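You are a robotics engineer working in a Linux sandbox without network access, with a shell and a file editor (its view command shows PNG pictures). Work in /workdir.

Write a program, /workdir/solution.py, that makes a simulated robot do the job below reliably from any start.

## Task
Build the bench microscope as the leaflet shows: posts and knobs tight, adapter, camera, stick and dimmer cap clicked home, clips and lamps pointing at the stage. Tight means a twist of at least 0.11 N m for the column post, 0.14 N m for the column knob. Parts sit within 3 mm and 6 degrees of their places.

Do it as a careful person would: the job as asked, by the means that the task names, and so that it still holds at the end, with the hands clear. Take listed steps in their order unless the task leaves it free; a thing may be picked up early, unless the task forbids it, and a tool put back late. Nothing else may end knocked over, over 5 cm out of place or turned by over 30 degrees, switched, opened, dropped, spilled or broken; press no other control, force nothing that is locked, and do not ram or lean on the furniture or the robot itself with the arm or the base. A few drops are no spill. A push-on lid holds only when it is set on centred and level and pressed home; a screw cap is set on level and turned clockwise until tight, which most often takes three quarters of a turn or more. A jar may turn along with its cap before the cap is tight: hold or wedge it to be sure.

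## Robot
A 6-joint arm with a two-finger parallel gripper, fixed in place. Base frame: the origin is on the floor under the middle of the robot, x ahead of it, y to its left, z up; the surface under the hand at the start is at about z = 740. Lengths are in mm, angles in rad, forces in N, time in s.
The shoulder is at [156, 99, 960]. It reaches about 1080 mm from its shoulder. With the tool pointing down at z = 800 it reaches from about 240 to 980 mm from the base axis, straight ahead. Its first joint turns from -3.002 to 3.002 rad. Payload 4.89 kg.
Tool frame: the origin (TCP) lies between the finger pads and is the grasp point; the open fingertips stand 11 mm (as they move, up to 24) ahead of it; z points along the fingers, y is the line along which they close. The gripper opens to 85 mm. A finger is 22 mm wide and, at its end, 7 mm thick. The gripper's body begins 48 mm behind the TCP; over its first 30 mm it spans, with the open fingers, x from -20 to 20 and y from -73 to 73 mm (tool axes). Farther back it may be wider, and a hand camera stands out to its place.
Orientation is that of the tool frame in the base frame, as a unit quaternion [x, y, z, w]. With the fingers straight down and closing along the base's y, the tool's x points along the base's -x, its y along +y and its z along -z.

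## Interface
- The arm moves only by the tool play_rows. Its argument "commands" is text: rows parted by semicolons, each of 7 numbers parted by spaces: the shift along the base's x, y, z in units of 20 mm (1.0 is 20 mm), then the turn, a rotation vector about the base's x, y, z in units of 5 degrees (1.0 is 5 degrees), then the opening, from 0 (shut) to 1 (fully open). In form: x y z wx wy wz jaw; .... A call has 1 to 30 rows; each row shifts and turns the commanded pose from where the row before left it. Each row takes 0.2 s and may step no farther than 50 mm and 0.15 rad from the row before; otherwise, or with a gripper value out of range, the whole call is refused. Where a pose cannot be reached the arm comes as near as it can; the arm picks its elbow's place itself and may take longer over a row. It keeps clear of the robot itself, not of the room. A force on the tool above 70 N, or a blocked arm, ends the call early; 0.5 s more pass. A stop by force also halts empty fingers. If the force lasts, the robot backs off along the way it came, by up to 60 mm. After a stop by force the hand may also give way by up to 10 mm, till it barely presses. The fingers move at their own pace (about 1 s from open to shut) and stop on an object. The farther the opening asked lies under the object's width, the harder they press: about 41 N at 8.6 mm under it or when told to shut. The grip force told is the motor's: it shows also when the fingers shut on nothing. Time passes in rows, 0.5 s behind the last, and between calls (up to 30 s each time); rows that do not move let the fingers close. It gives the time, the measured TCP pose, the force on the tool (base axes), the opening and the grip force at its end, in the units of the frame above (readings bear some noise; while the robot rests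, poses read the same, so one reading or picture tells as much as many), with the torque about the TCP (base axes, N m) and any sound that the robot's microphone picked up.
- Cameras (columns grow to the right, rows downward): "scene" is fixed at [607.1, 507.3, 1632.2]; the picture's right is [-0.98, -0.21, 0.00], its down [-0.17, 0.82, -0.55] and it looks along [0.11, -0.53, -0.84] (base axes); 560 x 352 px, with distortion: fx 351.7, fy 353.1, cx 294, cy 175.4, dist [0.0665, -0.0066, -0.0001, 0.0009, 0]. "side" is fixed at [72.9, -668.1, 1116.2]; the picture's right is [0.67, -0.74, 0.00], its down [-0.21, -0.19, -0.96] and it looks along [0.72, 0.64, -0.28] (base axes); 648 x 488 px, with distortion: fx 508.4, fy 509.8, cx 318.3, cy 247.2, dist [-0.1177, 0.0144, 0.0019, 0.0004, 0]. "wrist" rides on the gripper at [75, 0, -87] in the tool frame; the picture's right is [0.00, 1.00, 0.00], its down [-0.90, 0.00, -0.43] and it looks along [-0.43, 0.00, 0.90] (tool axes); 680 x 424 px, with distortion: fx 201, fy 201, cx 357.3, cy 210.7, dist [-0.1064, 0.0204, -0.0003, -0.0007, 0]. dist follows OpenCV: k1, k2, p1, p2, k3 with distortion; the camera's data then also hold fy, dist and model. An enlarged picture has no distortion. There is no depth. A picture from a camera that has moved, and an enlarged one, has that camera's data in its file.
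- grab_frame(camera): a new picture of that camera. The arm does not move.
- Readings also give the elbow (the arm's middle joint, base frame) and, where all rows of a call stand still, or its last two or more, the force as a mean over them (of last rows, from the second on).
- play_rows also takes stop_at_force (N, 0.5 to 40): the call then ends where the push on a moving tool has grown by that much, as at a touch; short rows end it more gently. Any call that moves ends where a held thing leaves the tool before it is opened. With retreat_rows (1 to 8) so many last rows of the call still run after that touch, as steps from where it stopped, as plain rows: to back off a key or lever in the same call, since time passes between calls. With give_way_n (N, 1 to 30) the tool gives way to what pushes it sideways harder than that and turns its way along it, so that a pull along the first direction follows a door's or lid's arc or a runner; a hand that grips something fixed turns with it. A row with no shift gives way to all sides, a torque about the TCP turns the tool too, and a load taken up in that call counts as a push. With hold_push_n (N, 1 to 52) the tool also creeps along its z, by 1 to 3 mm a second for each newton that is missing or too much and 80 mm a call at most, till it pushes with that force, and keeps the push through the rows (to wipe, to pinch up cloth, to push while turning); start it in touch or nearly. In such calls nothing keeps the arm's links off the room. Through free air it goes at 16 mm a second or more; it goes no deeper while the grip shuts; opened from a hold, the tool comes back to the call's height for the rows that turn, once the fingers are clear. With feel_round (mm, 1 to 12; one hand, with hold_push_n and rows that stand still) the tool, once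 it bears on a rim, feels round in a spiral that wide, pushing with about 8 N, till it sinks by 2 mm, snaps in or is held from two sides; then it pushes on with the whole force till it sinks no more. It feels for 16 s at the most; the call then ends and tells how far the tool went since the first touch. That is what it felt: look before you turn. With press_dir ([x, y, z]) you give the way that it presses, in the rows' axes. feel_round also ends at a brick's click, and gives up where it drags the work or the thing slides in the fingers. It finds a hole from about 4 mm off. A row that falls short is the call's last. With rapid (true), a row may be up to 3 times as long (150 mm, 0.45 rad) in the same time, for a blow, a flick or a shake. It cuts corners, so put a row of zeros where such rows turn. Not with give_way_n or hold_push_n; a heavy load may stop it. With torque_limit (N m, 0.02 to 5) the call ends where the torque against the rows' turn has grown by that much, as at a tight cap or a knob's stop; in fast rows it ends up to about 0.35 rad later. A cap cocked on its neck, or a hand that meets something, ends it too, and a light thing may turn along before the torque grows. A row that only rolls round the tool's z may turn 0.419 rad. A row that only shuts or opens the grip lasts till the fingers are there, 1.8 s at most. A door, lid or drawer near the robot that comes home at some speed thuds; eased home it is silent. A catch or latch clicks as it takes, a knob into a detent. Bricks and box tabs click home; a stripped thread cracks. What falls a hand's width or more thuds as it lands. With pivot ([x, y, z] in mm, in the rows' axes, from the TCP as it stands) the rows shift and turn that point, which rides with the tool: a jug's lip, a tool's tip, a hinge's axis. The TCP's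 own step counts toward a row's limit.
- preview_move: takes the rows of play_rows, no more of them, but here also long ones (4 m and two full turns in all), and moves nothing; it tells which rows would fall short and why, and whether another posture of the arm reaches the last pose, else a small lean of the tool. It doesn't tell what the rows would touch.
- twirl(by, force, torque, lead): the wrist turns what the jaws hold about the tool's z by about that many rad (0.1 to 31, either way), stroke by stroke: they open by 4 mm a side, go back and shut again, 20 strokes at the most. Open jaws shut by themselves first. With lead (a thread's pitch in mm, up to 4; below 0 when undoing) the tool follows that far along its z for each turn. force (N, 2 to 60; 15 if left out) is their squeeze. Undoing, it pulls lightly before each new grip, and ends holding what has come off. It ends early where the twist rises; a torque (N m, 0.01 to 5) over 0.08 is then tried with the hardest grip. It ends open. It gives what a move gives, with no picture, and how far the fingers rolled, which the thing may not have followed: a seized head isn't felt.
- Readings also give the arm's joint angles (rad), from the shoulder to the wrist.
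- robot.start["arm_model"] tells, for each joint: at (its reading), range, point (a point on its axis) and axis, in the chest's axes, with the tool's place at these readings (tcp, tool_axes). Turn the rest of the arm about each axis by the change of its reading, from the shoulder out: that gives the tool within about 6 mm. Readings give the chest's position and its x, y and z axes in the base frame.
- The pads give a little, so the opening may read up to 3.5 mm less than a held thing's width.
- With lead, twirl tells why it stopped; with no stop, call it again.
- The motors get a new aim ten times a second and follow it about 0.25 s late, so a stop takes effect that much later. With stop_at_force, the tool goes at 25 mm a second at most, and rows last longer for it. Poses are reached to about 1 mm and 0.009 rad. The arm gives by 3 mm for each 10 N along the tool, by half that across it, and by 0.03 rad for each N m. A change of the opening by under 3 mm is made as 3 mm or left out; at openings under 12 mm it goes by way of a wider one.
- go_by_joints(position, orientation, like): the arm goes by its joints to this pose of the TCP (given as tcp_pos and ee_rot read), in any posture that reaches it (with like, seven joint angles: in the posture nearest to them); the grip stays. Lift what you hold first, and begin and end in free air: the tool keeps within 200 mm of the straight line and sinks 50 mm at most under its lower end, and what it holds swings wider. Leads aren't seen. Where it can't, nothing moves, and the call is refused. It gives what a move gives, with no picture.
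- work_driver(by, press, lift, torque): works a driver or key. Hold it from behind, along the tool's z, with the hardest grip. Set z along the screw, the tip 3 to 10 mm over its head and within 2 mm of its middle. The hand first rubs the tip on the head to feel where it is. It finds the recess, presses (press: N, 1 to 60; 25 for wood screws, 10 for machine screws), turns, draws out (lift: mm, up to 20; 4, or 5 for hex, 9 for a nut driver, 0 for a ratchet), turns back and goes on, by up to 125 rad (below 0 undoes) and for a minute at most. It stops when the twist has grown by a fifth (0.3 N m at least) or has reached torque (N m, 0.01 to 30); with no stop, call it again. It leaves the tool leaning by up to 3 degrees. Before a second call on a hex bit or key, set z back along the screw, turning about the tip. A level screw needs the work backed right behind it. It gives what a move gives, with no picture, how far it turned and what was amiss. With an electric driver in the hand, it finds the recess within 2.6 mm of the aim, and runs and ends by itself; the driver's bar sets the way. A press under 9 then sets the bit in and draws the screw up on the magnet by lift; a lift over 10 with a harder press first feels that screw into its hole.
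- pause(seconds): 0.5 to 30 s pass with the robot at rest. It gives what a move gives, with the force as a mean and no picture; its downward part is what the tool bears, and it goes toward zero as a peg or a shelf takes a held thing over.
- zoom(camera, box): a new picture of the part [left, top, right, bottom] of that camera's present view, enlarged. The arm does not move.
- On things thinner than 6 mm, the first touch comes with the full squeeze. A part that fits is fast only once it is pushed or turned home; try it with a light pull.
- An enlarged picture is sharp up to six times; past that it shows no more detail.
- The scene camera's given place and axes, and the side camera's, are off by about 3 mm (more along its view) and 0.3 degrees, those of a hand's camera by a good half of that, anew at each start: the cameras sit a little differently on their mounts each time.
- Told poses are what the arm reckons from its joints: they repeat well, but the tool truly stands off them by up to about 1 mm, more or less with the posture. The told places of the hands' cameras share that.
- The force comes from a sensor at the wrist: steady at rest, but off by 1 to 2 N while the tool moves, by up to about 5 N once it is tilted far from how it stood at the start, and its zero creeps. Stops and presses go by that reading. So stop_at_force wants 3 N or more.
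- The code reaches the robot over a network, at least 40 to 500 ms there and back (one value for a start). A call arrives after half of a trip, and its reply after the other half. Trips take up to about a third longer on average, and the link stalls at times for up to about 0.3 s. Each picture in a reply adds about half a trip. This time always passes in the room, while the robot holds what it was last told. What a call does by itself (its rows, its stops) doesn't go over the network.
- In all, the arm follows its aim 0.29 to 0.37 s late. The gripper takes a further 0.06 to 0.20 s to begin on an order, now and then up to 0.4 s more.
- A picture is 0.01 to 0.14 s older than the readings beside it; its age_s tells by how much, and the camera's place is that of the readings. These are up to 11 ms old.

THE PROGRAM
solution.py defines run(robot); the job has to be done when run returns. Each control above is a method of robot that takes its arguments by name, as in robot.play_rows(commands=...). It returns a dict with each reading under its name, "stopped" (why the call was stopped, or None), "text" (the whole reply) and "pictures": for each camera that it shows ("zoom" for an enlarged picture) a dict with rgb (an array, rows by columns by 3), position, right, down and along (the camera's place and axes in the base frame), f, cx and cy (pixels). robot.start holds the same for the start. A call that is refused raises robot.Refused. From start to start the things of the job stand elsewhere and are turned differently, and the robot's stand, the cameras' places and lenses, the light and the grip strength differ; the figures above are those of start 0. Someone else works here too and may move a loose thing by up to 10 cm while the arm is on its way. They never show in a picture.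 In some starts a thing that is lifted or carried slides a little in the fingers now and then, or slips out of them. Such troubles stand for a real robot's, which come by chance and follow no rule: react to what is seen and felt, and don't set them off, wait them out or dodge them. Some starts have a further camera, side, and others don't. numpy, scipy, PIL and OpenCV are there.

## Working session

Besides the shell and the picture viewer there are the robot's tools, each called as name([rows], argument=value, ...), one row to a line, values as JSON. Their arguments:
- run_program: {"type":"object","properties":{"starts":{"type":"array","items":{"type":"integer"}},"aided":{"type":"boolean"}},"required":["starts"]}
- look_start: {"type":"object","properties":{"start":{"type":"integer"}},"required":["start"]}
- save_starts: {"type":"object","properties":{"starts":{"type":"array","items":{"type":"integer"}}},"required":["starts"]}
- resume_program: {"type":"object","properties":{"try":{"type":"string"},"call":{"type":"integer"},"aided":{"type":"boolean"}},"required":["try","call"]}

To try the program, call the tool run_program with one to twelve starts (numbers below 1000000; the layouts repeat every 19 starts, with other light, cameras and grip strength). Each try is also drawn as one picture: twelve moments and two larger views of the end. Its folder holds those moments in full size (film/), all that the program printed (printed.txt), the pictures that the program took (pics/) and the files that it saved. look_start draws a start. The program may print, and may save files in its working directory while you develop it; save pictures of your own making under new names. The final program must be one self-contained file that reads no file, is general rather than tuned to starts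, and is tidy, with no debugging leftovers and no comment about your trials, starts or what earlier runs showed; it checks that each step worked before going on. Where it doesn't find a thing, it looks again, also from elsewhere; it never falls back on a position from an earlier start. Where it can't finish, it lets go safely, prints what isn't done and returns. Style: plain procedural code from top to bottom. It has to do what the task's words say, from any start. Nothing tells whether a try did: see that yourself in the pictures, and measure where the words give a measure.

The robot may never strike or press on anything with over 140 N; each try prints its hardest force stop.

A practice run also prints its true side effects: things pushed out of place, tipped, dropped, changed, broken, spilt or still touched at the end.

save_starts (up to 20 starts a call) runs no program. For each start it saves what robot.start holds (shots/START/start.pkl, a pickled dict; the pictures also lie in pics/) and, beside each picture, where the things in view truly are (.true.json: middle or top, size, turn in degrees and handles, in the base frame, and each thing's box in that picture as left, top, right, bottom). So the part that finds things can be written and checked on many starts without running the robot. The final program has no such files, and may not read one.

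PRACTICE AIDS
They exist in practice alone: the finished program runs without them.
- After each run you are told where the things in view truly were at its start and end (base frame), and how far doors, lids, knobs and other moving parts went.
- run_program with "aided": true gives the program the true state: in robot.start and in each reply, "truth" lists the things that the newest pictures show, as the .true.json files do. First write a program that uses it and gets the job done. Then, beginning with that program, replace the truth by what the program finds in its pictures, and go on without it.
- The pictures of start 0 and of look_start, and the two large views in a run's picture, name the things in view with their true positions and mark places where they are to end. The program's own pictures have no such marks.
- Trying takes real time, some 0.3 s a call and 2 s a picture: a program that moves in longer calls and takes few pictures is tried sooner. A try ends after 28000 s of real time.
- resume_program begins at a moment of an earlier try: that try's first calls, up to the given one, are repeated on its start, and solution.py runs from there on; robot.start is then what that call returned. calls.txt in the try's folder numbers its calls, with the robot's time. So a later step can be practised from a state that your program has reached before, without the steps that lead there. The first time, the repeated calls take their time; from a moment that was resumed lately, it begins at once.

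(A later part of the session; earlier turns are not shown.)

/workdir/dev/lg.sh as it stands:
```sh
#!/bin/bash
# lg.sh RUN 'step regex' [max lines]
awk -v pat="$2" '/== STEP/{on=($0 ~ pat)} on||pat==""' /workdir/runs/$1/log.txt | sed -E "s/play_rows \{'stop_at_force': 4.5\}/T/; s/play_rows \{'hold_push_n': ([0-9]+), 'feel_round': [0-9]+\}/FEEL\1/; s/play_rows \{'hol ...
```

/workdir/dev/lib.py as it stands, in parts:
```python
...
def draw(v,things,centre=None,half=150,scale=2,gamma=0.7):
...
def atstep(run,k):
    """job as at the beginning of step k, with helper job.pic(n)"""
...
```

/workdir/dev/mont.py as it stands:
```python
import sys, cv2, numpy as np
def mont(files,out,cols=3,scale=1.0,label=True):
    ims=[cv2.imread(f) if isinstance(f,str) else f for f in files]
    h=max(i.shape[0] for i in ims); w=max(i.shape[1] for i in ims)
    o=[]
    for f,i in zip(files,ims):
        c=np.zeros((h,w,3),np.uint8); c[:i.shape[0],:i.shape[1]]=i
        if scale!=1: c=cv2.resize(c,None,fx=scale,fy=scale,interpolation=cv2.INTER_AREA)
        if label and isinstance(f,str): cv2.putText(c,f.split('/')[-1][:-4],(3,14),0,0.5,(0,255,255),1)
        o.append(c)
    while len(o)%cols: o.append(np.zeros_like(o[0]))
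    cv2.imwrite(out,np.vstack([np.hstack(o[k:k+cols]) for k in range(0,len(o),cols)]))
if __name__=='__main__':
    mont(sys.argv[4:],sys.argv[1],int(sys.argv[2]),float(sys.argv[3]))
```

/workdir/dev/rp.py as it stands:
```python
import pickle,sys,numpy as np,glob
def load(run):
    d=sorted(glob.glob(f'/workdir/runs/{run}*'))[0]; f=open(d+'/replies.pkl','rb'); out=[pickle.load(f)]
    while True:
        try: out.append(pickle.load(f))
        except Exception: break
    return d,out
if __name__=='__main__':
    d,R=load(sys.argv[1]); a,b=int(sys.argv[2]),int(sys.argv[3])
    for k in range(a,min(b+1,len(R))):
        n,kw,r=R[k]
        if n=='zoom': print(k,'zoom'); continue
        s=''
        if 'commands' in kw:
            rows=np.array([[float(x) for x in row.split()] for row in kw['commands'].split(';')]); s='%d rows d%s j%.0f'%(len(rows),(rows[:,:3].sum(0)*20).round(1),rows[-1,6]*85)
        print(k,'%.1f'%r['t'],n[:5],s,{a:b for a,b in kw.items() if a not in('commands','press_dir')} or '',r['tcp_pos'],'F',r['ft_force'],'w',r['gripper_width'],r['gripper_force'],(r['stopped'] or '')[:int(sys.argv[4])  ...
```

run_program(starts=[58,59,60,61,62,63,64,65,66,67])

```text
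start 58: the program ran to its end; ended at 1909 s after 966 calls; force stops 0; side effects: none; picture: runs/021_start58/film.png
truly, at the start (base frame, mm): stage plate middle [550.0, 93.0, 760.0], turned -88.0 degrees; stage clip middle [487.0, 243.0, 755.0], turned -41.0 degrees; spacer tube middle [809.0, 24.0, 777.0], turned 4.0 degrees; stage clip middle [545.0, 146.0, 753.0], turned 107.0 degrees; spacer tube middle [466.0, 143.0, 777.0], turned -127.0 degrees; lens arm middle [708.0, 108.0, 765.0], turned -90.0 degrees; ring light middle [683.0, -230.0, 764.0], turned 93.0 degrees; zoom lens middle [564.0, -218.0, 790.0], turned -19.0 degrees; small monitor middle [747.0, -232.0, 787.0], turned -90.0 degrees; side lamp middle [645.0, -304.0, 784.0], turned 87.0 degrees; side lamp middle [681.0, -340.0, 784.0], turned 101.0 degrees; column post middle [755.0, 250.0, 800.0], turned 180.0 degrees; column post middle [755.0, 206.0, 800.0], turned 180.0 degrees; column knob middle [602.0, 259.0, 760.0], turned 131.0 degrees; column knob middle [601.0, 170.0, 760.0], turned -61.0 degrees; mount adapter middle [591.0, -353.0, 759.0], turned 79.0 degrees
truly, at the end (base frame, mm): stage plate middle [602.0, -72.0, 770.0], turned -90.0 degrees; stage clip middle [603.0, -110.0, 771.0], turned 90.0 degrees; spacer tube middle [689.0, -102.0, 803.0], turned -74.0 degrees; stage clip middle [603.0, -35.0, 771.0], turned -89.0 degrees; spacer tube middle [689.0, -42.0, 803.0], turned -157.0 degrees; lens arm middle [640.0, -58.0, 856.0], turned -90.0 degrees; ring light middle [604.0, -73.0, 854.0], turned 123.0 degrees; zoom lens middle [604.0, -73.0, 868.0], turned -3.0 degrees; small monitor middle [663.0, -14.0, 899.0], turned -90.0 degrees;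 side lamp middle [649.0, -144.0, 790.0], turned 122.0 degrees; side lamp middle [650.0, -1.0, 790.0], turned -122.0 degrees; column post middle [689.0, -102.0, 819.0], turned 111.0 degrees; column post middle [689.0, -42.0, 819.0], turned 170.0 degrees; column knob middle [689.0, -102.0, 872.0], turned 105.0 degrees; column knob middle [689.0, -42.0, 872.0], turned -82.0 degrees; mount adapter middle [603.0, -73.0, 913.0], turned 95.0 degrees
stage plate: the stage plate slipped out of the fingers; trying again
The microscope is built.

start 59: the program ran to its end; ended at 1589 s after 819 calls; force stops 0; side effects: none; picture: runs/021_start59/film.png
truly, at the start (base frame, mm): stage plate middle [650.0, 193.0, 760.0], turned -88.0 degrees; stage clip middle [574.0, 311.0, 749.0], turned -143.0 degrees; spacer tube middle [648.0, 426.0, 753.0], turned 1.0 degrees; stage clip middle [552.0, 191.0, 748.0], turned -136.0 degrees; spacer tube middle [664.0, 266.0, 785.0], turned -177.0 degrees; lens arm middle [808.0, 208.0, 765.0], turned -90.0 degrees; ring light middle [755.0, -120.0, 764.0], turned -90.0 degrees; zoom lens middle [692.0, -196.0, 790.0], turned 64.0 degrees; small monitor middle [847.0, -132.0, 787.0], turned -90.0 degrees; side lamp middle [928.0, -137.0, 776.0], turned 109.0 degrees; side lamp middle [882.0, -243.0, 784.0], turned -99.0 degrees; column post middle [855.0, 350.0, 800.0], turned 180.0 degrees; column post middle [855.0, 306.0, 800.0], turned 180.0 degrees; column knob middle [720.0, 346.0, 760.0], turned 180.0 degrees; column knob middle [720.0, 286.0, 760.0], turned 180.0 degrees; mount adapter middle [755.0, -277.0, 759.0], turned 180.0 degrees
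truly, at the end (base frame, mm): stage plate middle [702.0, 28.0, 770.0], turned -90.0 degrees; stage clip middle [703.0, 66.0, 771.0], turned -87.0 degrees; spacer tube middle [789.0, 58.0, 803.0], turned -60.0 degrees; stage clip middle [703.0, -8.0, 771.0], turned 90.0 degrees; spacer tube middle [789.0, -2.0, 803.0], turned 167.0 degrees; lens arm middle [739.0, 43.0, 856.0], turned -90.0 degrees; ring light middle [704.0, 29.0, 854.0], turned -29.0 degrees; zoom lens middle [704.0, 29.0, 868.0], turned 80.0 degrees; small monitor middle [763.0, 87.0, 899.0], turned -89.0 degrees; side lamp middle [749.0, 101.0, 790.0], turned -124.0 degrees; side lamp middle [750.0, -43.0, 790.0], turned 123.0 degrees; column post middle [789.0, -2.0, 819.0], turned 110.0 degrees; column post middle [789.0, 58.0, 819.0], turned 170.0 degrees; column knob middle [789.0, 58.0, 872.0], turned 137.0 degrees; column knob middle [789.0, -2.0, 872.0], turned 112.0 degrees; mount adapter middle [703.0, 29.0, 913.0], turned -165.0 degrees
The microscope is built.

start 60: the program ran to its end; ended at 1803 s after 819 calls; force stops 0; side effects: none; picture: runs/021_start60/film.png
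truly, at the start (base frame, mm): stage plate middle [550.0, 193.0, 760.0], turned -88.0 degrees; stage clip middle [489.0, 365.0, 751.0], turned -74.0 degrees; spacer tube middle [686.0, 323.0, 785.0], turned 24.0 degrees; stage clip middle [481.0, 302.0, 752.0], turned 161.0 degrees; spacer tube middle [483.0, 81.0, 785.0], turned 132.0 degrees; lens arm middle [708.0, 208.0, 765.0], turned -90.0 degrees; ring light middle [655.0, -120.0, 764.0], turned -90.0 degrees; zoom lens middle [819.0, -129.0, 782.0], turned -78.0 degrees; small monitor middle [747.0, -132.0, 787.0], turned -90.0 degrees; side lamp middle [711.0, -212.0, 784.0], turned -77.0 degrees; side lamp middle [796.0, -250.0, 776.0], turned -157.0 degrees; column post middle [755.0, 350.0, 800.0], turned 180.0 degrees; column post middle [755.0, 306.0, 800.0], turned 180.0 degrees; column knob middle [619.0, 373.0, 760.0], turned 48.0 degrees; column knob middle [620.0, 286.0, 760.0], turned 180.0 degrees; mount adapter middle [655.0, -277.0, 759.0], turned 180.0 degrees
truly, at the end (base frame, mm): stage plate middle [602.0, 28.0, 770.0], turned -90.0 degrees; stage clip middle [602.0, -9.0, 771.0], turned 90.0 degrees; spacer tube middle [688.0, -2.0, 803.0], turned 9.0 degrees; stage clip middle [602.0, 65.0, 771.0], turned -91.0 degrees; spacer tube middle [688.0, 58.0, 803.0], turned 42.0 degrees; lens arm middle [639.0, 42.0, 856.0], turned -90.0 degrees; ring light middle [603.0, 27.0, 854.0], turned -60.0 degrees; zoom lens middle [603.0, 27.0, 868.0], turned -77.0 degrees; small monitor middle [662.0, 86.0, 899.0], turned -90.0 degrees; side lamp middle [649.0, -45.0, 790.0], turned 122.0 degrees; side lamp middle [649.0, 100.0, 790.0], turned -124.0 degrees; column post middle [688.0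, -2.0, 819.0], turned 112.0 degrees; column post middle [688.0, 58.0, 819.0], turned 170.0 degrees; column knob middle [688.0, 58.0, 872.0], turned -46.0 degrees; column knob middle [688.0, -2.0, 872.0], turned 168.0 degrees; mount adapter middle [602.0, 27.0, 913.0], turned -164.0 degrees
The microscope is built.

start 61: the program ran to its end; ended at 1835 s after 826 calls; force stops 0; side effects: none; picture: runs/021_start61/film.png
truly, at the start (base frame, mm): stage plate middle [550.0, 143.0, 760.0], turned -88.0 degrees; stage clip middle [562.0, 310.0, 753.0], turned 127.0 degrees; spacer tube middle [667.0, 341.0, 777.0], turned -89.0 degrees; stage clip middle [483.0, 273.0, 754.0], turned 71.0 degrees; spacer tube middle [489.0, 67.0, 785.0], turned 129.0 degrees; lens arm middle [708.0, 158.0, 765.0], turned -90.0 degrees; ring light middle [786.0, -45.0, 764.0], turned 91.0 degrees; zoom lens middle [639.0, -196.0, 790.0], turned 129.0 degrees; small monitor middle [747.0, -182.0, 787.0], turned -90.0 degrees; side lamp middle [802.0, -206.0, 776.0], turned -68.0 degrees; side lamp middle [785.0, -349.0, 784.0], turned -47.0 degrees; column post middle [755.0, 300.0, 800.0], turned 180.0 degrees; column post middle [755.0, 256.0, 800.0], turned 180.0 degrees; column knob middle [620.0, 296.0, 760.0], turned 180.0 degrees; column knob middle [704.0, 267.0, 760.0], turned -75.0 degrees; mount adapter middle [646.0, -311.0, 759.0], turned -34.0 degrees
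truly, at the end (base frame, mm): stage plate middle [601.0, -22.0, 770.0], turned -90.0 degrees; stage clip middle [602.0, -59.0, 771.0], turned 90.0 degrees; spacer tube middle [687.0, 9.0, 803.0], turned -149.0 degrees; stage clip middle [602.0, 16.0, 771.0], turned -89.0 degrees; spacer tube middle [688.0, -51.0, 803.0], turned 143.0 degrees; lens arm middle [638.0, -7.0, 856.0], turned -90.0 degrees; ring light middle [601.0, -21.0, 854.0], turned 31.0 degrees; zoom lens middle [601.0, -21.0, 868.0], turned 144.0 degrees; small monitor middle [662.0, 37.0, 898.0], turned -90.0 degrees; side lamp middle [648.0, -93.0, 790.0], turned 123.0 degrees; side lamp middle [648.0, 51.0, 790.0], turned -124.0 degrees; column post middle [688.0, -51.0, 819.0], turned 110.0 degrees; column post middle [688.0, 9.0, 819.0], turned 155.0 degrees; column knob middle [688.0, -51.0, 872.0], turned 155.0 degrees; column knob middle [687.0, 9.0, 872.0], turned -84.0 degrees; mount adapter middle [600.0, -21.0, 913.0], turned -2.0 degrees
The microscope is built.

start 62: the program ran to its end; ended at 1945 s after 1030 calls; force stops 0; side effects: none; picture: runs/021_start62/film.png
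truly, at the start (base frame, mm): stage plate middle [600.0, 193.0, 760.0], turned -88.0 degrees; stage clip middle [596.0, 373.0, 751.0], turned -58.0 degrees; spacer tube middle [872.0, 382.0, 777.0], turned 36.0 degrees; stage clip middle [535.0, 270.0, 753.0], turned 78.0 degrees; spacer tube middle [860.0, 184.0, 777.0], turned -25.0 degrees; lens arm middle [758.0, 208.0, 765.0], turned -90.0 degrees; ring light middle [858.0, -163.0, 760.0], turned 83.0 degrees; zoom lens middle [745.0, -223.0, 790.0], turned -173.0 degrees; small monitor middle [797.0, -132.0, 787.0], turned -90.0 degrees; side lamp middle [798.0, -222.0, 786.0], turned -180.0 degrees; side lamp middle [798.0, -282.0, 786.0], turned 180.0 degrees; column post middle [805.0, 350.0, 800.0], turned -180.0 degrees; column post middle [805.0, 306.0, 800.0], turned -180.0 degrees; column knob middle [724.0, 314.0, 760.0], turned 0.0 degrees; column knob middle [624.0, 277.0, 760.0], turned -8.0 degrees; mount adapter middle [631.0, -257.0, 759.0], turned 86.0 degrees
truly, at the end (base frame, mm): stage plate middle [652.0, 29.0, 770.0], turned -90.0 degrees; stage clip middle [652.0, -9.0, 771.0], turned 90.0 degrees; spacer tube middle [738.0, 59.0, 803.0], turned 20.0 degrees; stage clip middle [651.0, 66.0, 771.0], turned -91.0 degrees; spacer tube middle [738.0, -1.0, 803.0], turned -116.0 degrees; lens arm middle [689.0, 44.0, 856.0], turned -91.0 degrees; ring light middle [652.0, 30.0, 854.0], turned 134.0 degrees; zoom lens middle [652.0, 30.0, 868.0], turned -160.0 degrees; small monitor middle [712.0, 88.0, 899.0], turned -90.0 degrees; side lamp middle [699.0, 101.0, 790.0], turned -124.0 degrees; side lamp middle [698.0, -43.0, 790.0], turned 122.0 degrees; column post middle [738.0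, -1.0, 819.0], turned 113.0 degrees; column post middle [738.0, 59.0, 819.0], turned 171.0 degrees; column knob middle [738.0, 59.0, 872.0], turned -69.0 degrees; column knob middle [738.0, -1.0, 872.0], turned -32.0 degrees; mount adapter middle [651.0, 30.0, 913.0], turned 101.0 degrees
dimmer cap: the dimmer cap slipped out of the fingers; trying again
ring light: the ring light slipped out of the fingers; trying again
stick: the stick slipped out of the fingers; trying again
test cut short: out of real time

start 63: the program ran to its end; ended at 1959 s after 1009 calls; force stops 0; side effects: none; picture: runs/021_start63/film.png
truly, at the start (base frame, mm): stage plate middle [700.0, 93.0, 760.0], turned -88.0 degrees; stage clip middle [721.0, 280.0, 752.0], turned -90.0 degrees; spacer tube middle [959.0, 278.0, 777.0], turned 25.0 degrees; stage clip middle [731.0, 196.0, 753.0], turned -131.0 degrees; spacer tube middle [640.0, 236.0, 785.0], turned -180.0 degrees; lens arm middle [858.0, 108.0, 765.0], turned -90.0 degrees; ring light middle [957.0, -171.0, 760.0], turned -180.0 degrees; zoom lens middle [797.0, -241.0, 790.0], turned 109.0 degrees; small monitor middle [897.0, -232.0, 787.0], turned -90.0 degrees; side lamp middle [936.0, -243.0, 784.0], turned 159.0 degrees; side lamp middle [953.0, -366.0, 776.0], turned -7.0 degrees; column post middle [905.0, 250.0, 800.0], turned -180.0 degrees; column post middle [905.0, 206.0, 800.0], turned -180.0 degrees; column knob middle [857.0, 288.0, 752.0], turned -171.0 degrees; column knob middle [770.0, 186.0, 760.0], turned -180.0 degrees; mount adapter middle [748.0, -349.0, 759.0], turned -19.0 degrees
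truly, at the end (base frame, mm): stage plate middle [752.0, -72.0, 770.0], turned -90.0 degrees; stage clip middle [753.0, -110.0, 771.0], turned 90.0 degrees; spacer tube middle [839.0, -102.0, 803.0], turned -76.0 degrees; stage clip middle [752.0, -34.0, 771.0], turned -90.0 degrees; spacer tube middle [839.0, -42.0, 803.0], turned 166.0 degrees; lens arm middle [789.0, -58.0, 856.0], turned -90.0 degrees; ring light middle [753.0, -73.0, 854.0], turned -165.0 degrees; zoom lens middle [754.0, -73.0, 868.0], turned 124.0 degrees; small monitor middle [812.0, -13.0, 898.0], turned -90.0 degrees; side lamp middle [800.0, 0.0, 790.0], turned -123.0 degrees; side lamp middle [800.0, -144.0, 790.0], turned 123.0 degrees; column post middle [839.0, -102.0, 819.0], turned 111.0 degrees; column post middle [839.0, -42.0, 819.0], turned 170.0 degrees; column knob middle [839.0, -42.0, 872.0], turned -132.0 degrees; column knob middle [839.0, -102.0, 872.0], turned -173.0 degrees; mount adapter middle [752.0, -73.0, 913.0], turned -1.0 degrees
stage clip: the stage clip slipped out of the fingers; trying again
The microscope is built.

start 64: the program ran to its end; ended at 1971 s after 883 calls; force stops 0; side effects: none; picture: runs/021_start64/film.png
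truly, at the start (base frame, mm): stage plate middle [550.0, 193.0, 760.0], turned -88.0 degrees; stage clip middle [607.0, 341.0, 753.0], turned -153.0 degrees; spacer tube middle [699.0, 435.0, 753.0], turned -178.0 degrees; stage clip middle [495.0, 305.0, 753.0], turned 67.0 degrees; spacer tube middle [707.0, 297.0, 785.0], turned -6.0 degrees; lens arm middle [708.0, 208.0, 765.0], turned -90.0 degrees; ring light middle [806.0, 5.0, 761.0], turned 9.0 degrees; zoom lens middle [655.0, -204.0, 790.0], turned -90.0 degrees; small monitor middle [747.0, -132.0, 787.0], turned -90.0 degrees; side lamp middle [748.0, -222.0, 786.0], turned -180.0 degrees; side lamp middle [702.0, -256.0, 784.0], turned 121.0 degrees; column post middle [755.0, 350.0, 800.0], turned -180.0 degrees; column post middle [755.0, 306.0, 800.0], turned -180.0 degrees; column knob middle [652.0, 393.0, 753.0], turned -175.0 degrees; column knob middle [620.0, 286.0, 760.0], turned -180.0 degrees; mount adapter middle [626.0, -293.0, 759.0], turned -61.0 degrees
truly, at the end (base frame, mm): stage plate middle [602.0, 29.0, 770.0], turned -90.0 degrees; stage clip middle [602.0, 66.0, 771.0], turned -91.0 degrees; spacer tube middle [689.0, 58.0, 803.0], turned 165.0 degrees; stage clip middle [603.0, -9.0, 771.0], turned 90.0 degrees; spacer tube middle [689.0, -2.0, 803.0], turned -20.0 degrees; lens arm middle [640.0, 43.0, 856.0], turned -90.0 degrees; ring light middle [603.0, 29.0, 854.0], turned -6.0 degrees; zoom lens middle [604.0, 29.0, 868.0], turned -74.0 degrees; small monitor middle [664.0, 87.0, 899.0], turned -90.0 degrees; side lamp middle [649.0, -44.0, 790.0], turned 122.0 degrees; side lamp middle [650.0, 100.0, 790.0], turned -126.0 degrees; column post middle [689.0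, -2.0, 819.0], turned 112.0 degrees; column post middle [689.0, 58.0, 819.0], turned 170.0 degrees; column knob middle [689.0, 58.0, 872.0], turned 126.0 degrees; column knob middle [689.0, -2.0, 872.0], turned 136.0 degrees; mount adapter middle [603.0, 29.0, 913.0], turned -30.0 degrees
The microscope is built.

start 65: the program ran to its end; ended at 1777 s after 841 calls; force stops 0; side effects: none; picture: runs/021_start65/film.png
truly, at the start (base frame, mm): stage plate middle [600.0, 93.0, 760.0], turned -88.0 degrees; stage clip middle [536.0, 242.0, 756.0], turned -34.0 degrees; spacer tube middle [860.0, 281.0, 777.0], turned 179.0 degrees; stage clip middle [586.0, 180.0, 761.0], turned 56.0 degrees; spacer tube middle [734.0, 329.0, 753.0], turned -1.0 degrees; lens arm middle [758.0, 108.0, 765.0], turned -90.0 degrees; ring light middle [824.0, -91.0, 764.0], turned -91.0 degrees; zoom lens middle [683.0, -380.0, 790.0], turned 117.0 degrees; small monitor middle [797.0, -232.0, 787.0], turned -90.0 degrees; side lamp middle [750.0, -304.0, 784.0], turned -103.0 degrees; side lamp middle [745.0, -348.0, 784.0], turned -170.0 degrees; column post middle [805.0, 250.0, 800.0], turned 180.0 degrees; column post middle [805.0, 206.0, 800.0], turned 180.0 degrees; column knob middle [629.0, 233.0, 760.0], turned -100.0 degrees; column knob middle [670.0, 186.0, 760.0], turned 180.0 degrees; mount adapter middle [618.0, -397.0, 759.0], turned -98.0 degrees
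truly, at the end (base frame, mm): stage plate middle [652.0, -72.0, 770.0], turned -90.0 degrees; stage clip middle [652.0, -34.0, 771.0], turned -90.0 degrees; spacer tube middle [739.0, -102.0, 803.0], turned 164.0 degrees; stage clip middle [653.0, -109.0, 771.0], turned 90.0 degrees; spacer tube middle [739.0, -42.0, 803.0], turned 31.0 degrees; lens arm middle [689.0, -57.0, 856.0], turned -90.0 degrees; ring light middle [652.0, -72.0, 854.0], turned 134.0 degrees; zoom lens middle [652.0, -72.0, 868.0], turned 148.0 degrees; small monitor middle [712.0, -13.0, 898.0], turned -89.0 degrees; side lamp middle [700.0, 1.0, 790.0], turned -123.0 degrees; side lamp middle [699.0, -143.0, 790.0], turned 122.0 degrees; column post middle [739.0, -102.0, 819.0], turned 110.0 degrees; column post middle [738.0, -42.0, 819.0], turned 174.0 degrees; column knob middle [738.0, -42.0, 872.0], turned -136.0 degrees; column knob middle [739.0, -102.0, 872.0], turned 172.0 degrees; mount adapter middle [651.0, -72.0, 913.0], turned -67.0 degrees
The microscope is built.

start 66: the program ran to its end; ended at 1789 s after 928 calls; force stops 0; side effects: none; picture: runs/021_start66/film.png
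truly, at the start (base frame, mm): stage plate middle [550.0, 143.0, 760.0], turned -88.0 degrees; stage clip middle [489.0, 309.0, 751.0], turned -47.0 degrees; spacer tube middle [825.0, 98.0, 777.0], turned 21.0 degrees; stage clip middle [551.0, 279.0, 753.0], turned 120.0 degrees; spacer tube middle [707.0, 279.0, 785.0], turned 139.0 degrees; lens arm middle [708.0, 158.0, 765.0], turned -90.0 degrees; ring light middle [770.0, -85.0, 764.0], turned 142.0 degrees; zoom lens middle [593.0, -328.0, 790.0], turned 124.0 degrees; small monitor middle [747.0, -182.0, 787.0], turned -90.0 degrees; side lamp middle [789.0, -207.0, 784.0], turned 6.0 degrees; side lamp middle [810.0, -298.0, 776.0], turned 57.0 degrees; column post middle [755.0, 300.0, 800.0], turned 180.0 degrees; column post middle [755.0, 256.0, 800.0], turned 180.0 degrees; column knob middle [613.0, 350.0, 753.0], turned 26.0 degrees; column knob middle [620.0, 236.0, 760.0], turned 180.0 degrees; mount adapter middle [689.0, -324.0, 759.0], turned 43.0 degrees
truly, at the end (base frame, mm): stage plate middle [602.0, -23.0, 770.0], turned -90.0 degrees; stage clip middle [602.0, -60.0, 771.0], turned 90.0 degrees; spacer tube middle [689.0, -52.0, 803.0], turned -70.0 degrees; stage clip middle [603.0, 15.0, 771.0], turned -89.0 degrees; spacer tube middle [688.0, 8.0, 803.0], turned 124.0 degrees; lens arm middle [639.0, -8.0, 856.0], turned -90.0 degrees; ring light middle [603.0, -24.0, 854.0], turned 127.0 degrees; zoom lens middle [603.0, -24.0, 868.0], turned 155.0 degrees; small monitor middle [662.0, 36.0, 899.0], turned -90.0 degrees; side lamp middle [649.0, -94.0, 790.0], turned 123.0 degrees; side lamp middle [649.0, 50.0, 790.0], turned -123.0 degrees; column post middle [688.0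, -52.0, 819.0], turned 109.0 degrees; column post middle [688.0, 8.0, 819.0], turned 156.0 degrees; column knob middle [688.0, 8.0, 872.0], turned -23.0 degrees; column knob middle [688.0, -52.0, 872.0], turned 166.0 degrees; mount adapter middle [602.0, -24.0, 913.0], turned 72.0 degrees
The microscope is built.

start 67: the program ran to its end; ended at 3437 s after 1819 calls; force stops 0; side effects: none; picture: runs/021_start67/film.png
truly, at the start (base frame, mm): stage plate middle [650.0, 93.0, 760.0], turned -88.0 degrees; stage clip middle [648.0, 259.0, 753.0], turned 128.0 degrees; spacer tube middle [746.0, 229.0, 785.0], turned 77.0 degrees; stage clip middle [554.0, 186.0, 748.0], turned 118.0 degrees; spacer tube middle [863.0, -1.0, 785.0], turned 118.0 degrees; lens arm middle [808.0, 108.0, 765.0], turned -90.0 degrees; ring light middle [744.0, -221.0, 764.0], turned -91.0 degrees; zoom lens middle [738.0, -294.0, 790.0], turned 34.0 degrees; small monitor middle [847.0, -232.0, 787.0], turned -90.0 degrees; side lamp middle [921.0, -254.0, 776.0], turned 83.0 degrees; side lamp middle [894.0, -437.0, 755.0], turned -130.0 degrees; column post middle [855.0, 250.0, 800.0], turned 180.0 degrees; column post middle [855.0, 206.0, 800.0], turned 180.0 degrees; column knob middle [729.0, 277.0, 760.0], turned 81.0 degrees; column knob middle [694.0, 229.0, 760.0], turned 94.0 degrees; mount adapter middle [748.0, -367.0, 759.0], turned -178.0 degrees
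truly, at the end (base frame, mm): stage plate middle [701.0, -71.0, 770.0], turned -90.0 degrees; stage clip middle [701.0, -33.0, 771.0], turned -88.0 degrees; spacer tube middle [788.0, -101.0, 803.0], turned -30.0 degrees; stage clip middle [702.0, -107.0, 771.0], turned 89.0 degrees; spacer tube middle [787.0, -40.0, 803.0], turned 135.0 degrees; lens arm middle [808.0, 108.0, 765.0], turned -90.0 degrees; ring light middle [744.0, -221.0, 764.0], turned -91.0 degrees; zoom lens middle [737.0, -293.0, 790.0], turned 34.0 degrees; small monitor middle [846.0, -231.0, 787.0], turned -90.0 degrees; side lamp middle [749.0, -104.0, 777.0], turned 147.0 degrees; side lamp middle [749.0, -143.0, 790.0], turned 123.0 degrees; column post middle [787.0, -101.0, 819.0], turned 111.0 degrees; column post middle [787.0, -41.0, 819.0], turned 166.0 degrees; column knob middle [728.0, 306.0, 757.0], turned -72.0 degrees; column knob middle [694.0, 229.0, 760.0], turned 94.0 degrees; mount adapter middle [748.0, -367.0, 759.0], turned -178.0 degrees
stage plate: the stage plate slipped out of the fingers; trying again
stage clip: the stage clip has slid too far in the fingers; trying again
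spacer tube: the spacer tube slipped out of the fingers; trying again
side lamp: something is in the way of the fingers at the side lamp; trying again
side lamp: something is in the way of the fingers at the side lamp; trying again
side lamp: there is no room to take the side lamp; trying again
side lamp: there is no room to take the side lamp; trying again
side lamp: there is no room to take the side lamp; trying again
side lamp: there is no room to take the side lamp; trying again
side lamp: there is no room to take the side lamp; trying again
side lamp: there is no room to take the side lamp; trying again
side lamp: there is no room to take the side lamp; trying again
side lamp: there is no room to take the side lamp; trying again
side lamp: there is no room to take the side lamp; trying again
side lamp: there is no room to take the side lamp; trying again
side lamp: there is no room to take the side lamp; trying again
side lamp: there is no room to take the side lamp; trying again
side lamp: there is no room to take the side lamp; trying again
side lamp: there is no room to take the side lamp; trying again
side lamp: there is no room to take the side lamp; trying again
side lamp: there is no room to take the side lamp; trying again
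side lamp: there is no room to take the side lamp; trying again
side lamp: there is no room to take the side lamp; trying again
test cut short: out of real time
```

```bash
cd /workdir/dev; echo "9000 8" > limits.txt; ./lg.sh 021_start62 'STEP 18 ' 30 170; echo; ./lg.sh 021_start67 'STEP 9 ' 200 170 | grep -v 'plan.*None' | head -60
```

```text
c953 p275 == STEP 18 stick cpu 204 real 4106 mem 318
c957 p277 support True 0.73 (-19.3 1.8 150.4 t0 y179) moved 0.5 
c963 p280 inspect True 0.57 (-94.6 -304.9 -18.4 t0 y0) moved 0.3 
c963 p280 plan 0.3s cost 2.6 w17 lean 0 open 27/27 tilt 0/0 at [ 0. 0. 39.] to (-19.3 1.8 185.6 t0 y-1)
c971 p281 picked w 17.2 last look q0.58 s1.00 [-0.2 0.1 -0. ] err [-0. 0. -0.4]
c974 p282 grip SLIP w 16.8 0.37 0.35 0.48 0.36 0.24 [-0.9 0.2 0.3] [-0. -2.2 -0. ]
c975 p282 play_rows {} [ -39.4 -182.2 188.6] F [0.1, -1.1, -1.3] w 0.0 the held thing left the tool; the commande ['thud']
c975 p282 PRINT stick: the stick slipped out of the fingers; trying again
c980 p284 support True 0.77 (-19.6 3.3 150.4 t0 y180) moved 1.5 
c1030 p309 STOCK cpu 8 cap:0.81 plate:0.89 clip:0.74 clip:0.74 post:0.60 post:0.61 tube:0.84 tube:0.84 lamp:0.68 lamp:0.68 arm:0.56 knob:0.73 knob:0.74 light:0.80 lens:0.
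c1030 p309 ABORT out of real time
c1030 p309 END cpu 215

c926 p320 == STEP 9 side lamp cpu 268 real 2549 mem 343
c934 p323 inspect True 0.51 (48.4 -2.1 8.8 t89 y148) moved 0.5 
c934 p323 plan 1.6s cost 13.8 w18 lean 330 open 28/54 tilt 60/30 at [ -0. -14.5 38.5] to (30.0 74.0 -11.0 t0 y-123)
c934 p323 plan 1.5s cost 14.3 w18 lean 60 open 28/54 tilt 30/60 at [ 0. 17.9 33.3] to (30.0 74.0 -11.0 t0 y-48)
c934 p323 plan 1.4s cost 14.3 w18 lean 60 open 28/54 tilt 30/60 at [ 0. 17.9 33.3] to (30.0 74.0 -11.0 t0 y-48)
c934 p323 plan 1.4s cost 14.4 w18 lean 60 open 28/54 tilt 30/60 at [ 0. 17.9 33.3] to (30.0 74.0 -11.0 t0 y-48)
c934 p323 plan 1.3s cost 14.4 w18 lean 330 open 28/54 tilt 60/30 at [ -0. -14.5 38.5] to (30.0 74.0 -11.0 t0 y-123)
c934 p323 plan 1.3s cost 14.1 w18 lean 330 open 28/54 tilt 60/30 at [ -0. -14.5 38.5] to (30.0 74.0 -11.0 t0 y-123)
c934 p323 plan 1.1s cost 14.5 w18 lean 60 open 28/54 tilt 30/60 at [ 0. 17.9 33.3] to (30.0 74.0 -11.0 t0 y-48)
c934 p323 plan 1.1s cost 14.5 w8 lean 330 open 18/44 tilt 61/30 at [ -4.7 -17.6 51.3] to (30.0 74.0 -11.0 t0 y-123)
c934 p323 PRINT side lamp: there is no room to take the side lamp; trying again
c985 p348 STOCK cpu 13 cap:0.78 plate:0.90 clip:0.74 clip:0.75 post:0.60 post:0.62 tube:0.87 tube:0.87 lamp:0.73 arm:0.68 camera:0.56 monitor:0.64 light:0.61 lens:0.67 ad
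c991 p351 inspect True 0.52 (48.6 -2.3 8.6 t88 y148) moved 0.6 
c991 p351 plan 1.5s cost 14.3 w18 lean 60 open 28/54 tilt 30/60 at [ 0. 17.9 33.3] to (30.0 74.0 -11.0 t0 y-48)
c991 p351 plan 1.5s cost 14.3 w18 lean 60 open 28/54 tilt 30/60 at [ 0. 17.9 33.3] to (30.0 74.0 -11.0 t0 y-48)
c991 p351 plan 1.4s cost 14.4 w18 lean 60 open 28/54 tilt 30/60 at [ 0. 17.9 33.3] to (30.0 74.0 -11.0 t0 y-48)
c991 p351 plan 1.3s cost 14.5 w18 lean 60 open 28/54 tilt 30/60 at [ 0. 17.9 33.3] to (30.0 74.0 -11.0 t0 y-48)
c991 p351 plan 1.2s cost 14.5 w8 lean 330 open 18/44 tilt 61/30 at [ -4.7 -17.6 51.3] to (30.0 74.0 -11.0 t0 y-123)
c991 p351 plan 1.2s cost 14.5 w18 lean 330 open 28/54 tilt 60/30 at [ -0. -14.5 38.5] to (30.0 74.0 -11.0 t0 y-123)
c991 p351 plan 1.2s cost 13.8 w18 lean 330 open 28/54 tilt 60/30 at [ -0. -14.5 38.5] to (30.0 74.0 -11.0 t0 y-123)
c991 p351 plan 1.1s cost 14.1 w18 lean 330 open 28/54 tilt 60/30 at [ -0. -14.5 38.5] to (30.0 74.0 -11.0 t0 y-123)
c991 p351 PRINT side lamp: there is no room to take the side lamp; trying again
c1042 p376 STOCK cpu 14 cap:0.78 plate:0.90 clip:0.74 clip:0.75 post:0.60 post:0.62 tube:0.87 tube:0.87 lamp:0.73 arm:0.69 camera:0.54 monitor:0.63 light:0.56 lens:0.65 a
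c1049 p379 inspect True 0.53 (48.5 -2.4 8.8 t89 y149) moved 0.3 
c1049 p379 plan 1.5s cost 14.3 w18 lean 60 open 28/54 tilt 30/60 at [ 0. 17.9 33.3] to (30.0 74.0 -11.0 t0 y-48)
c1049 p379 plan 1.4s cost 14.3 w18 lean 60 open 28/54 tilt 30/60 at [ 0. 17.9 33.3] to (30.0 74.0 -11.0 t0 y-48)
c1049 p379 plan 1.4s cost 14.4 w18 lean 60 open 28/54 tilt 30/60 at [ 0. 17.9 33.3] to (30.0 74.0 -11.0 t0 y-48)
c1049 p379 plan 1.3s cost 14.4 w18 lean 330 open 28/54 tilt 60/30 at [ -0. -14.5 38.5] to (30.0 74.0 -11.0 t0 y-123)
c1049 p379 plan 1.2s cost 13.8 w18 lean 330 open 28/54 tilt 60/30 at [ -0. -14.5 38.5] to (30.0 74.0 -11.0 t0 y-123)
c1049 p379 plan 1.2s cost 14.1 w18 lean 330 open 28/54 tilt 60/30 at [ -0. -14.5 38.5] to (30.0 74.0 -11.0 t0 y-123)
c1049 p379 plan 1.1s cost 14.5 w18 lean 60 open 28/54 tilt 30/60 at [ 0. 17.9 33.3] to (30.0 74.0 -11.0 t0 y-48)
c1049 p379 plan 1.0s cost 14.5 w8 lean 330 open 18/44 tilt 61/30 at [ -4.7 -17.6 51.3] to (30.0 74.0 -11.0 t0 y-123)
c1049 p379 PRINT side lamp: there is no room to take the side lamp; trying again
c1100 p404 STOCK cpu 17 cap:0.78 plate:0.90 clip:0.74 clip:0.75 post:0.60 post:0.62 tube:0.87 tube:0.87 lamp:0.73 arm:0.67 camera:0.55 monitor:0.62 light:0.61 lens:0.66 a
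c1108 p407 inspect True 0.52 (48.6 -2.3 8.5 t88 y148) moved 0.5 
c1108 p407 plan 1.4s cost 14.3 w18 lean 60 open 28/54 tilt 30/60 at [ 0. 17.9 33.3] to (30.0 74.0 -11.0 t0 y-48)
c1108 p407 plan 1.4s cost 14.3 w18 lean 60 open 28/54 tilt 30/60 at [ 0. 17.9 33.3] to (30.0 74.0 -11.0 t0 y-48)
c1108 p407 plan 1.4s cost 14.4 w18 lean 60 open 28/54 tilt 30/60 at [ 0. 17.9 33.3] to (30.0 74.0 -11.0 t0 y-48)
c1108 p407 plan 1.3s cost 14.4 w18 lean 330 open 28/54 tilt 60/30 at [ -0. -14.5 38.5] to (30.0 74.0 -11.0 t0 y-123)
c1108 p407 plan 1.2s cost 13.8 w18 lean 330 open 28/54 tilt 60/30 at [ -0. -14.5 38.5] to (30.0 74.0 -11.0 t0 y-123)
c1108 p407 plan 1.2s cost 14.1 w18 lean 330 open 28/54 tilt 60/30 at [ -0. -14.5 38.5] to (30.0 74.0 -11.0 t0 y-123)
c1108 p407 plan 1.1s cost 14.5 w18 lean 60 open 28/54 tilt 30/60 at [ 0. 17.9 33.3] to (30.0 74.0 -11.0 t0 y-48)
c1108 p407 plan 1.0s cost 14.5 w8 lean 330 open 18/44 tilt 61/30 at [ -4.7 -17.6 51.3] to (30.0 74.0 -11.0 t0 y-123)
c1108 p407 PRINT side lamp: there is no room to take the side lamp; trying again
c1159 p432 STOCK cpu 16 cap:0.78 plate:0.90 clip:0.74 clip:0.75 post:0.60 post:0.62 tube:0.87 tube:0.87 lamp:0.73 arm:0.67 camera:0.53 monitor:0.64 light:0.60 lens:0.68 a
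c1165 p435 inspect True 0.52 (48.5 -2.3 8.7 t88 y148) moved 0.2 
c1165 p435 plan 1.6s cost 14.3 w18 lean 60 open 28/54 tilt 30/60 at [ 0. 17.9 33.3] to (30.0 74.0 -11.0 t0 y-48)
c1165 p435 plan 1.4s cost 14.3 w18 lean 60 open 28/54 tilt 30/60 at [ 0. 17.9 33.3] to (30.0 74.0 -11.0 t0 y-48)
c1165 p435 plan 1.4s cost 14.4 w18 lean 60 open 28/54 tilt 30/60 at [ 0. 17.9 33.3] to (30.0 74.0 -11.0 t0 y-48)
c1165 p435 plan 1.3s cost 14.5 w18 lean 60 open 28/54 tilt 30/60 at [ 0. 17.9 33.3] to (30.0 74.0 -11.0 t0 y-48)
c1165 p435 plan 1.3s cost 14.5 w8 lean 330 open 18/44 tilt 61/30 at [ -4.7 -17.6 51.3] to (30.0 74.0 -11.0 t0 y-123)
c1165 p435 plan 1.2s cost 14.5 w18 lean 330 open 28/54 tilt 60/30 at [ -0. -14.5 38.5] to (30.0 74.0 -11.0 t0 y-123)
c1165 p435 plan 1.1s cost 13.9 w18 lean 330 open 28/54 tilt 60/30 at [ -0. -15.2 39.6] to (30.0 74.0 -11.0 t0 y-123)
c1165 p435 plan 1.0s cost 14.1 w18 lean 330 open 28/54 tilt 60/30 at [ -0. -14.5 38.5] to (30.0 74.0 -11.0 t0 y-123)
c1165 p435 PRINT side lamp: there is no room to take the side lamp; trying again
c1216 p460 STOCK cpu 15 cap:0.78 plate:0.90 clip:0.74 clip:0.75 post:0.60 post:0.62 tube:0.87 tube:0.87 lamp:0.73 arm:0.68 camera:0.52 monitor:0.66 light:0.60 lens:0.68 a
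c1222 p463 inspect True 0.51 (48.6 -2.4 8.9 t88 y148) moved 0.3 
c1222 p463 plan 1.4s cost 14.3 w18 lean 60 open 28/54 tilt 30/60 at [ 0. 17.9 33.3] to (30.0 74.0 -11.0 t0 y-48)
c1222 p463 plan 1.3s cost 14.3 w18 lean 60 open 28/54 tilt 30/60 at [ 0. 17.9 33.3] to (30.0 74.0 -11.0 t0 y-48)
c1222 p463 plan 1.3s cost 14.4 w18 lean 60 open 28/54 tilt 30/60 at [ 0. 17.9 33.3] to (30.0 74.0 -11.0 t0 y-48)
```

View /workdir/runs/021_start67/film.png

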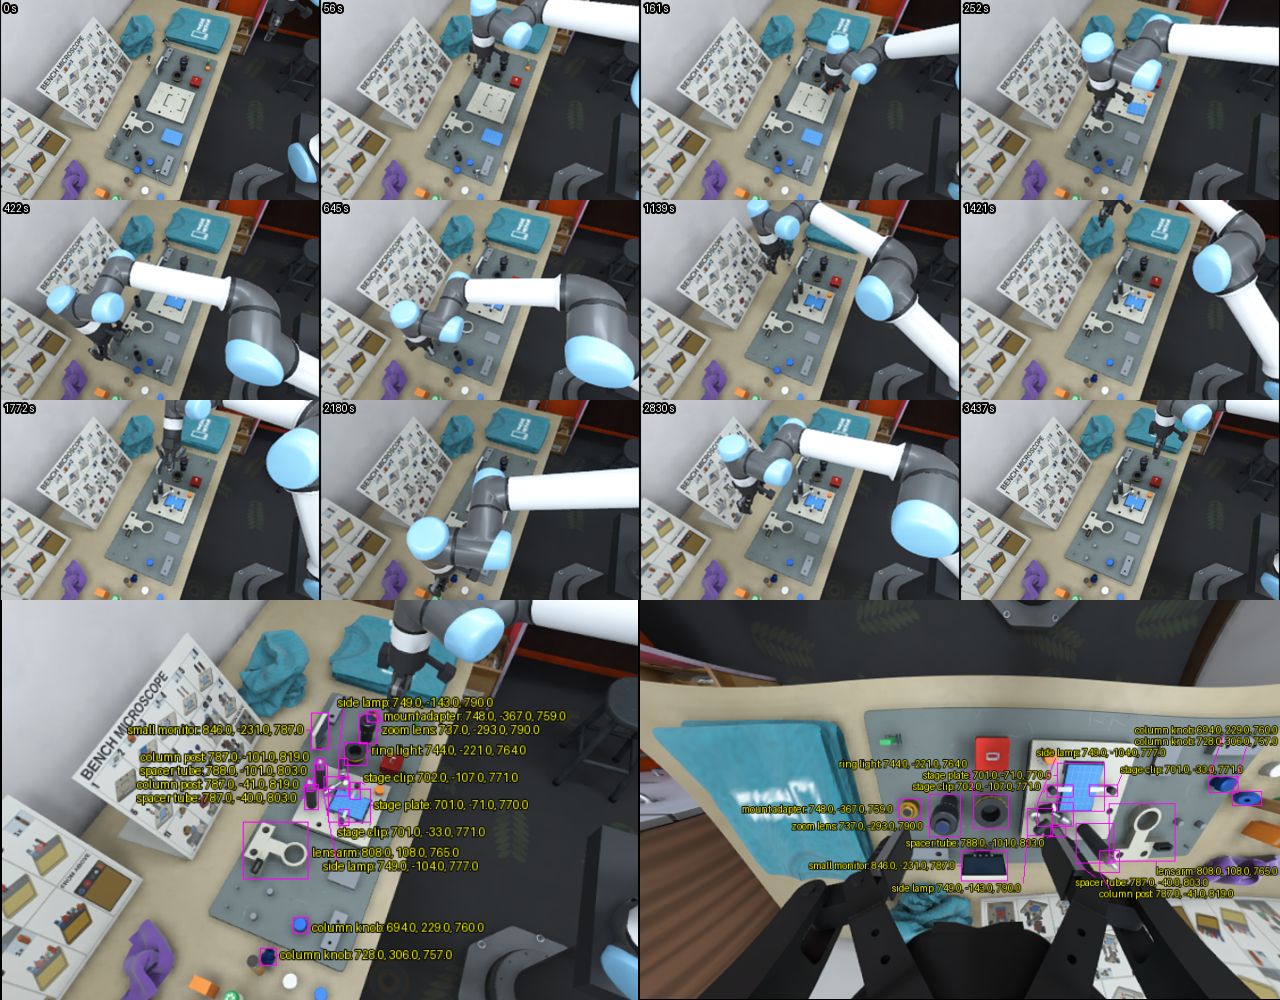

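```bash
cd /workdir/dev; export OMP_NUM_THREADS=1 OPENBLAS_NUM_THREADS=1; ./lg.sh 021_start67 'STEP 8 ' 200 150 | grep -v 'plan.*None' | grep -v 'plan 1\.' | head -70; cat > e.py <<'EOF'
from lib import *
job=atstep('021_start67',9)
ims=[draw(job.pic(n),[],None,scale=0.6) for n in (321,322,323)]
cv2.imwrite('/tmp/a.png',np.hstack(ims))
EOF
python e.py
```

```text
c563 p179 == STEP 8 side lamp cpu 125 real 1788 mem 306
c569 p182 inspect True 0.64 (201.3 -184.2 -25.8 t0 y82) moved 0.5 
c569 p182 plan 0.9s cost 5.4 w18 lean 15 open 28/28 tilt 15/15 at [-5.6 1.5 40.6] to (30.0 -74.0 -11.0 t0 y123)
c577 p183 picked w 17.7 last look q0.74 s1.00 [-0.1 -0.5 -0.1] err [-0.1 0. -0.3]
c580 p184 grip ok w 17.7 0.77 0.64 0.43 0.79 0.39 [-0.2 0.3 0.1] [ 0.3 1.4 -0.4]
c584 p185 grip ok w 17.7 0.75 0.53 0.49 0.47 0.38 [-0.2 0.3 0.1] [-0.1 0.5 -0.1]
c585 p186 sighted e0.86 s0.38 [0.2 0.3 0. ]
c590 p186 sink True off [-0. -0.1 -0.3] F [-0.2 0.9 -0.8]
c604 p191 inspect True 0.38 (48.6 -1.9 8.8 t87 y148) moved 43.2 
c604 p191 plan 0.1s cost 19.1 w8 lean 60 open 18/44 tilt 38/60 at [-11.4 -19.7 50.1] to (30.0 -74.0 -11.0 t0 y-57)
c604 p191 plan 0.2s cost 13.2 w8 lean 315 open 18/18 tilt 44/47 at [ -5.4 -20.1 52.2] to (-31.5 208.4 -9.0 t90 y-40)
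c612 p192 T [ 26.1 -47.8 35.3] F [0.2, 1.2, -0.7] w 18.9
c612 p192 PRINT side lamp: something is in the way of the fingers at the side lamp; trying again
c663 p217 STOCK cpu 20 cap:0.78 plate:0.90 clip:0.74 clip:0.75 post:0.60 post:0.62 tube:0.87 tube:0.87 lamp:0.51 arm:0.69 camera:0.54 monitor:0.63 lig
c669 p220 inspect True 0.42 (48.5 -1.8 9.2 t88 y149) moved 0.5 
c669 p220 plan 0.1s cost 18.8 w8 lean 315 open 18/18 tilt 45/47 at [ -5.4 -20.1 52.2] to (-31.5 208.4 -9.0 t90 y-40)
c669 p220 plan 0.1s cost 17.4 w8 lean 315 open 18/18 tilt 45/47 at [ -5.2 -19.3 51.3] to (19.5 259.6 -9.0 t90 y140)
c669 p220 plan 0.1s cost 17.7 w8 lean 315 open 18/18 tilt 45/47 at [ -5.2 -19.3 51.3] to (-31.0 -251.3 -9.0 t90 y80)
c669 p220 plan 0.1s cost 17.4 w8 lean 315 open 18/18 tilt 45/47 at [ -5.2 -19.3 51.3] to (-45.2 -271.6 -9.0 t90 y40)
c676 p221 T [ 27.7 -48.2 34.2] F [0.0, 1.9, -0.7] w 17.9
c676 p221 PRINT side lamp: something is in the way of the fingers at the side lamp; trying again
c727 p246 STOCK cpu 25 cap:0.78 plate:0.90 clip:0.74 clip:0.75 post:0.60 post:0.62 tube:0.87 tube:0.87 arm:0.70 camera:0.55 monitor:0.62 light:0.57 le
c734 p249 inspect True 0.53 (48.5 -2.2 8.8 t88 y149) moved 1.1 
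c734 p249 PRINT side lamp: there is no room to take the side lamp; trying again
c785 p274 STOCK cpu 19 cap:0.78 plate:0.90 clip:0.74 clip:0.75 post:0.60 post:0.62 tube:0.87 tube:0.87 lamp:0.50 arm:0.68 camera:0.55 monitor:0.66 lig
c792 p277 inspect True 0.55 (48.3 -2.2 8.8 t88 y149) moved 0.4 
c792 p277 PRINT side lamp: there is no room to take the side lamp; trying again
c843 p302 STOCK cpu 24 cap:0.78 plate:0.90 clip:0.74 clip:0.75 post:0.60 post:0.62 tube:0.87 tube:0.87 arm:0.68 camera:0.51 monitor:0.65 light:0.62 le
c849 p305 inspect True 0.54 (150.4 -339.3 -7.1 t98 y-129) moved 0.7 
c849 p305 plan 0.1s cost 10.9 w18 lean 240 open 28/28 tilt 26/33 at [ 5.8 -21.6 20. ] to (19.5 259.6 -9.0 t90 y140)
c857 p306 picked w 17.7 last look q0.56 s1.00 [0.1 0.2 0.1] err [-0.1 0. -0.8]
c860 p307 grip ok w 17.7 0.66 0.57 0.65 0.66 0.37 [-0.1 0.5 -0.2] [ 0.4 -0.6 0.6]
c864 p308 grip ok w 17.7 0.58 0.57 0.50 0.57 0.57 [ 0.2 -0. 0.1] [ 0.4 0.1 -0.4]
c866 p308 T [ 1.7 247.8 12.2] F [-0.6, -1.1, 1.8] w 17.7
c875 p311 inspect True 0.56 (19.6 260.6 -8.6 t92 y141) moved 1.3 
c875 p311 plan 0.2s cost 15.3 w18 lean 330 open 28/54 tilt 62/30 at [ -0. -16.4 38.9] to (30.0 -74.0 -11.0 t0 y18)
c884 p312 picked w 17.9 last look q0.61 s0.85 [ 0.3 -0.7 -0. ] err [0.9 0. 0.5]
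c887 p313 grip ok w 17.9 0.61 0.66 0.59 0.66 0.40 [-0. 0.3 0.1] [-0.8 -0.2 0.5]
c894 p314 grip ok w 17.9 0.64 0.57 0.56 0.57 0.55 [-0.3 -0.7 -0.4] [-0.3 0.5 0.3]
c895 p315 sighted e0.68 s0.45 [-0.4 0.7 0. ]
c898 p315 T [ 33.6 -88.7 37.3] F [-1.6, 0.5, -2.2] w 17.9
c899 p315 PUSH9 [ 33.4 -88.8 27.5] F [-3.0, 2.2, 6.8] w 17.9
c900 p315 sink True off [-0.8 -0. -0.8] F [-1.4 1.2 0.7]
c907 p317 inspect True 0.77 (29.3 -73.0 -11.6 t0 y19) moved 1.4 misfit 1.3 -0.6 0.0 -103.8
c907 p317 plan 0.1s cost 12.2 w16 lean 0 open 26/22 tilt 0/0 at [ 6.4 0. 73.4] to (29.3 -73.0 -11.0 t0 y123)
c915 p318 picked w 16.1 last look q0.61 s0.88 [-0.3 -0.3 -0. ] err [0.2 0. 0.1]
c918 p318 sink True off [ 0.1 0. -0.2] F [ 0.4 -0.5 -0.2]
c926 p320 inspect True 0.73 (29.9 -72.0 -11.7 t1 y123) moved 1.3 misfit 2.0 -0.7 1.3 0.3
```

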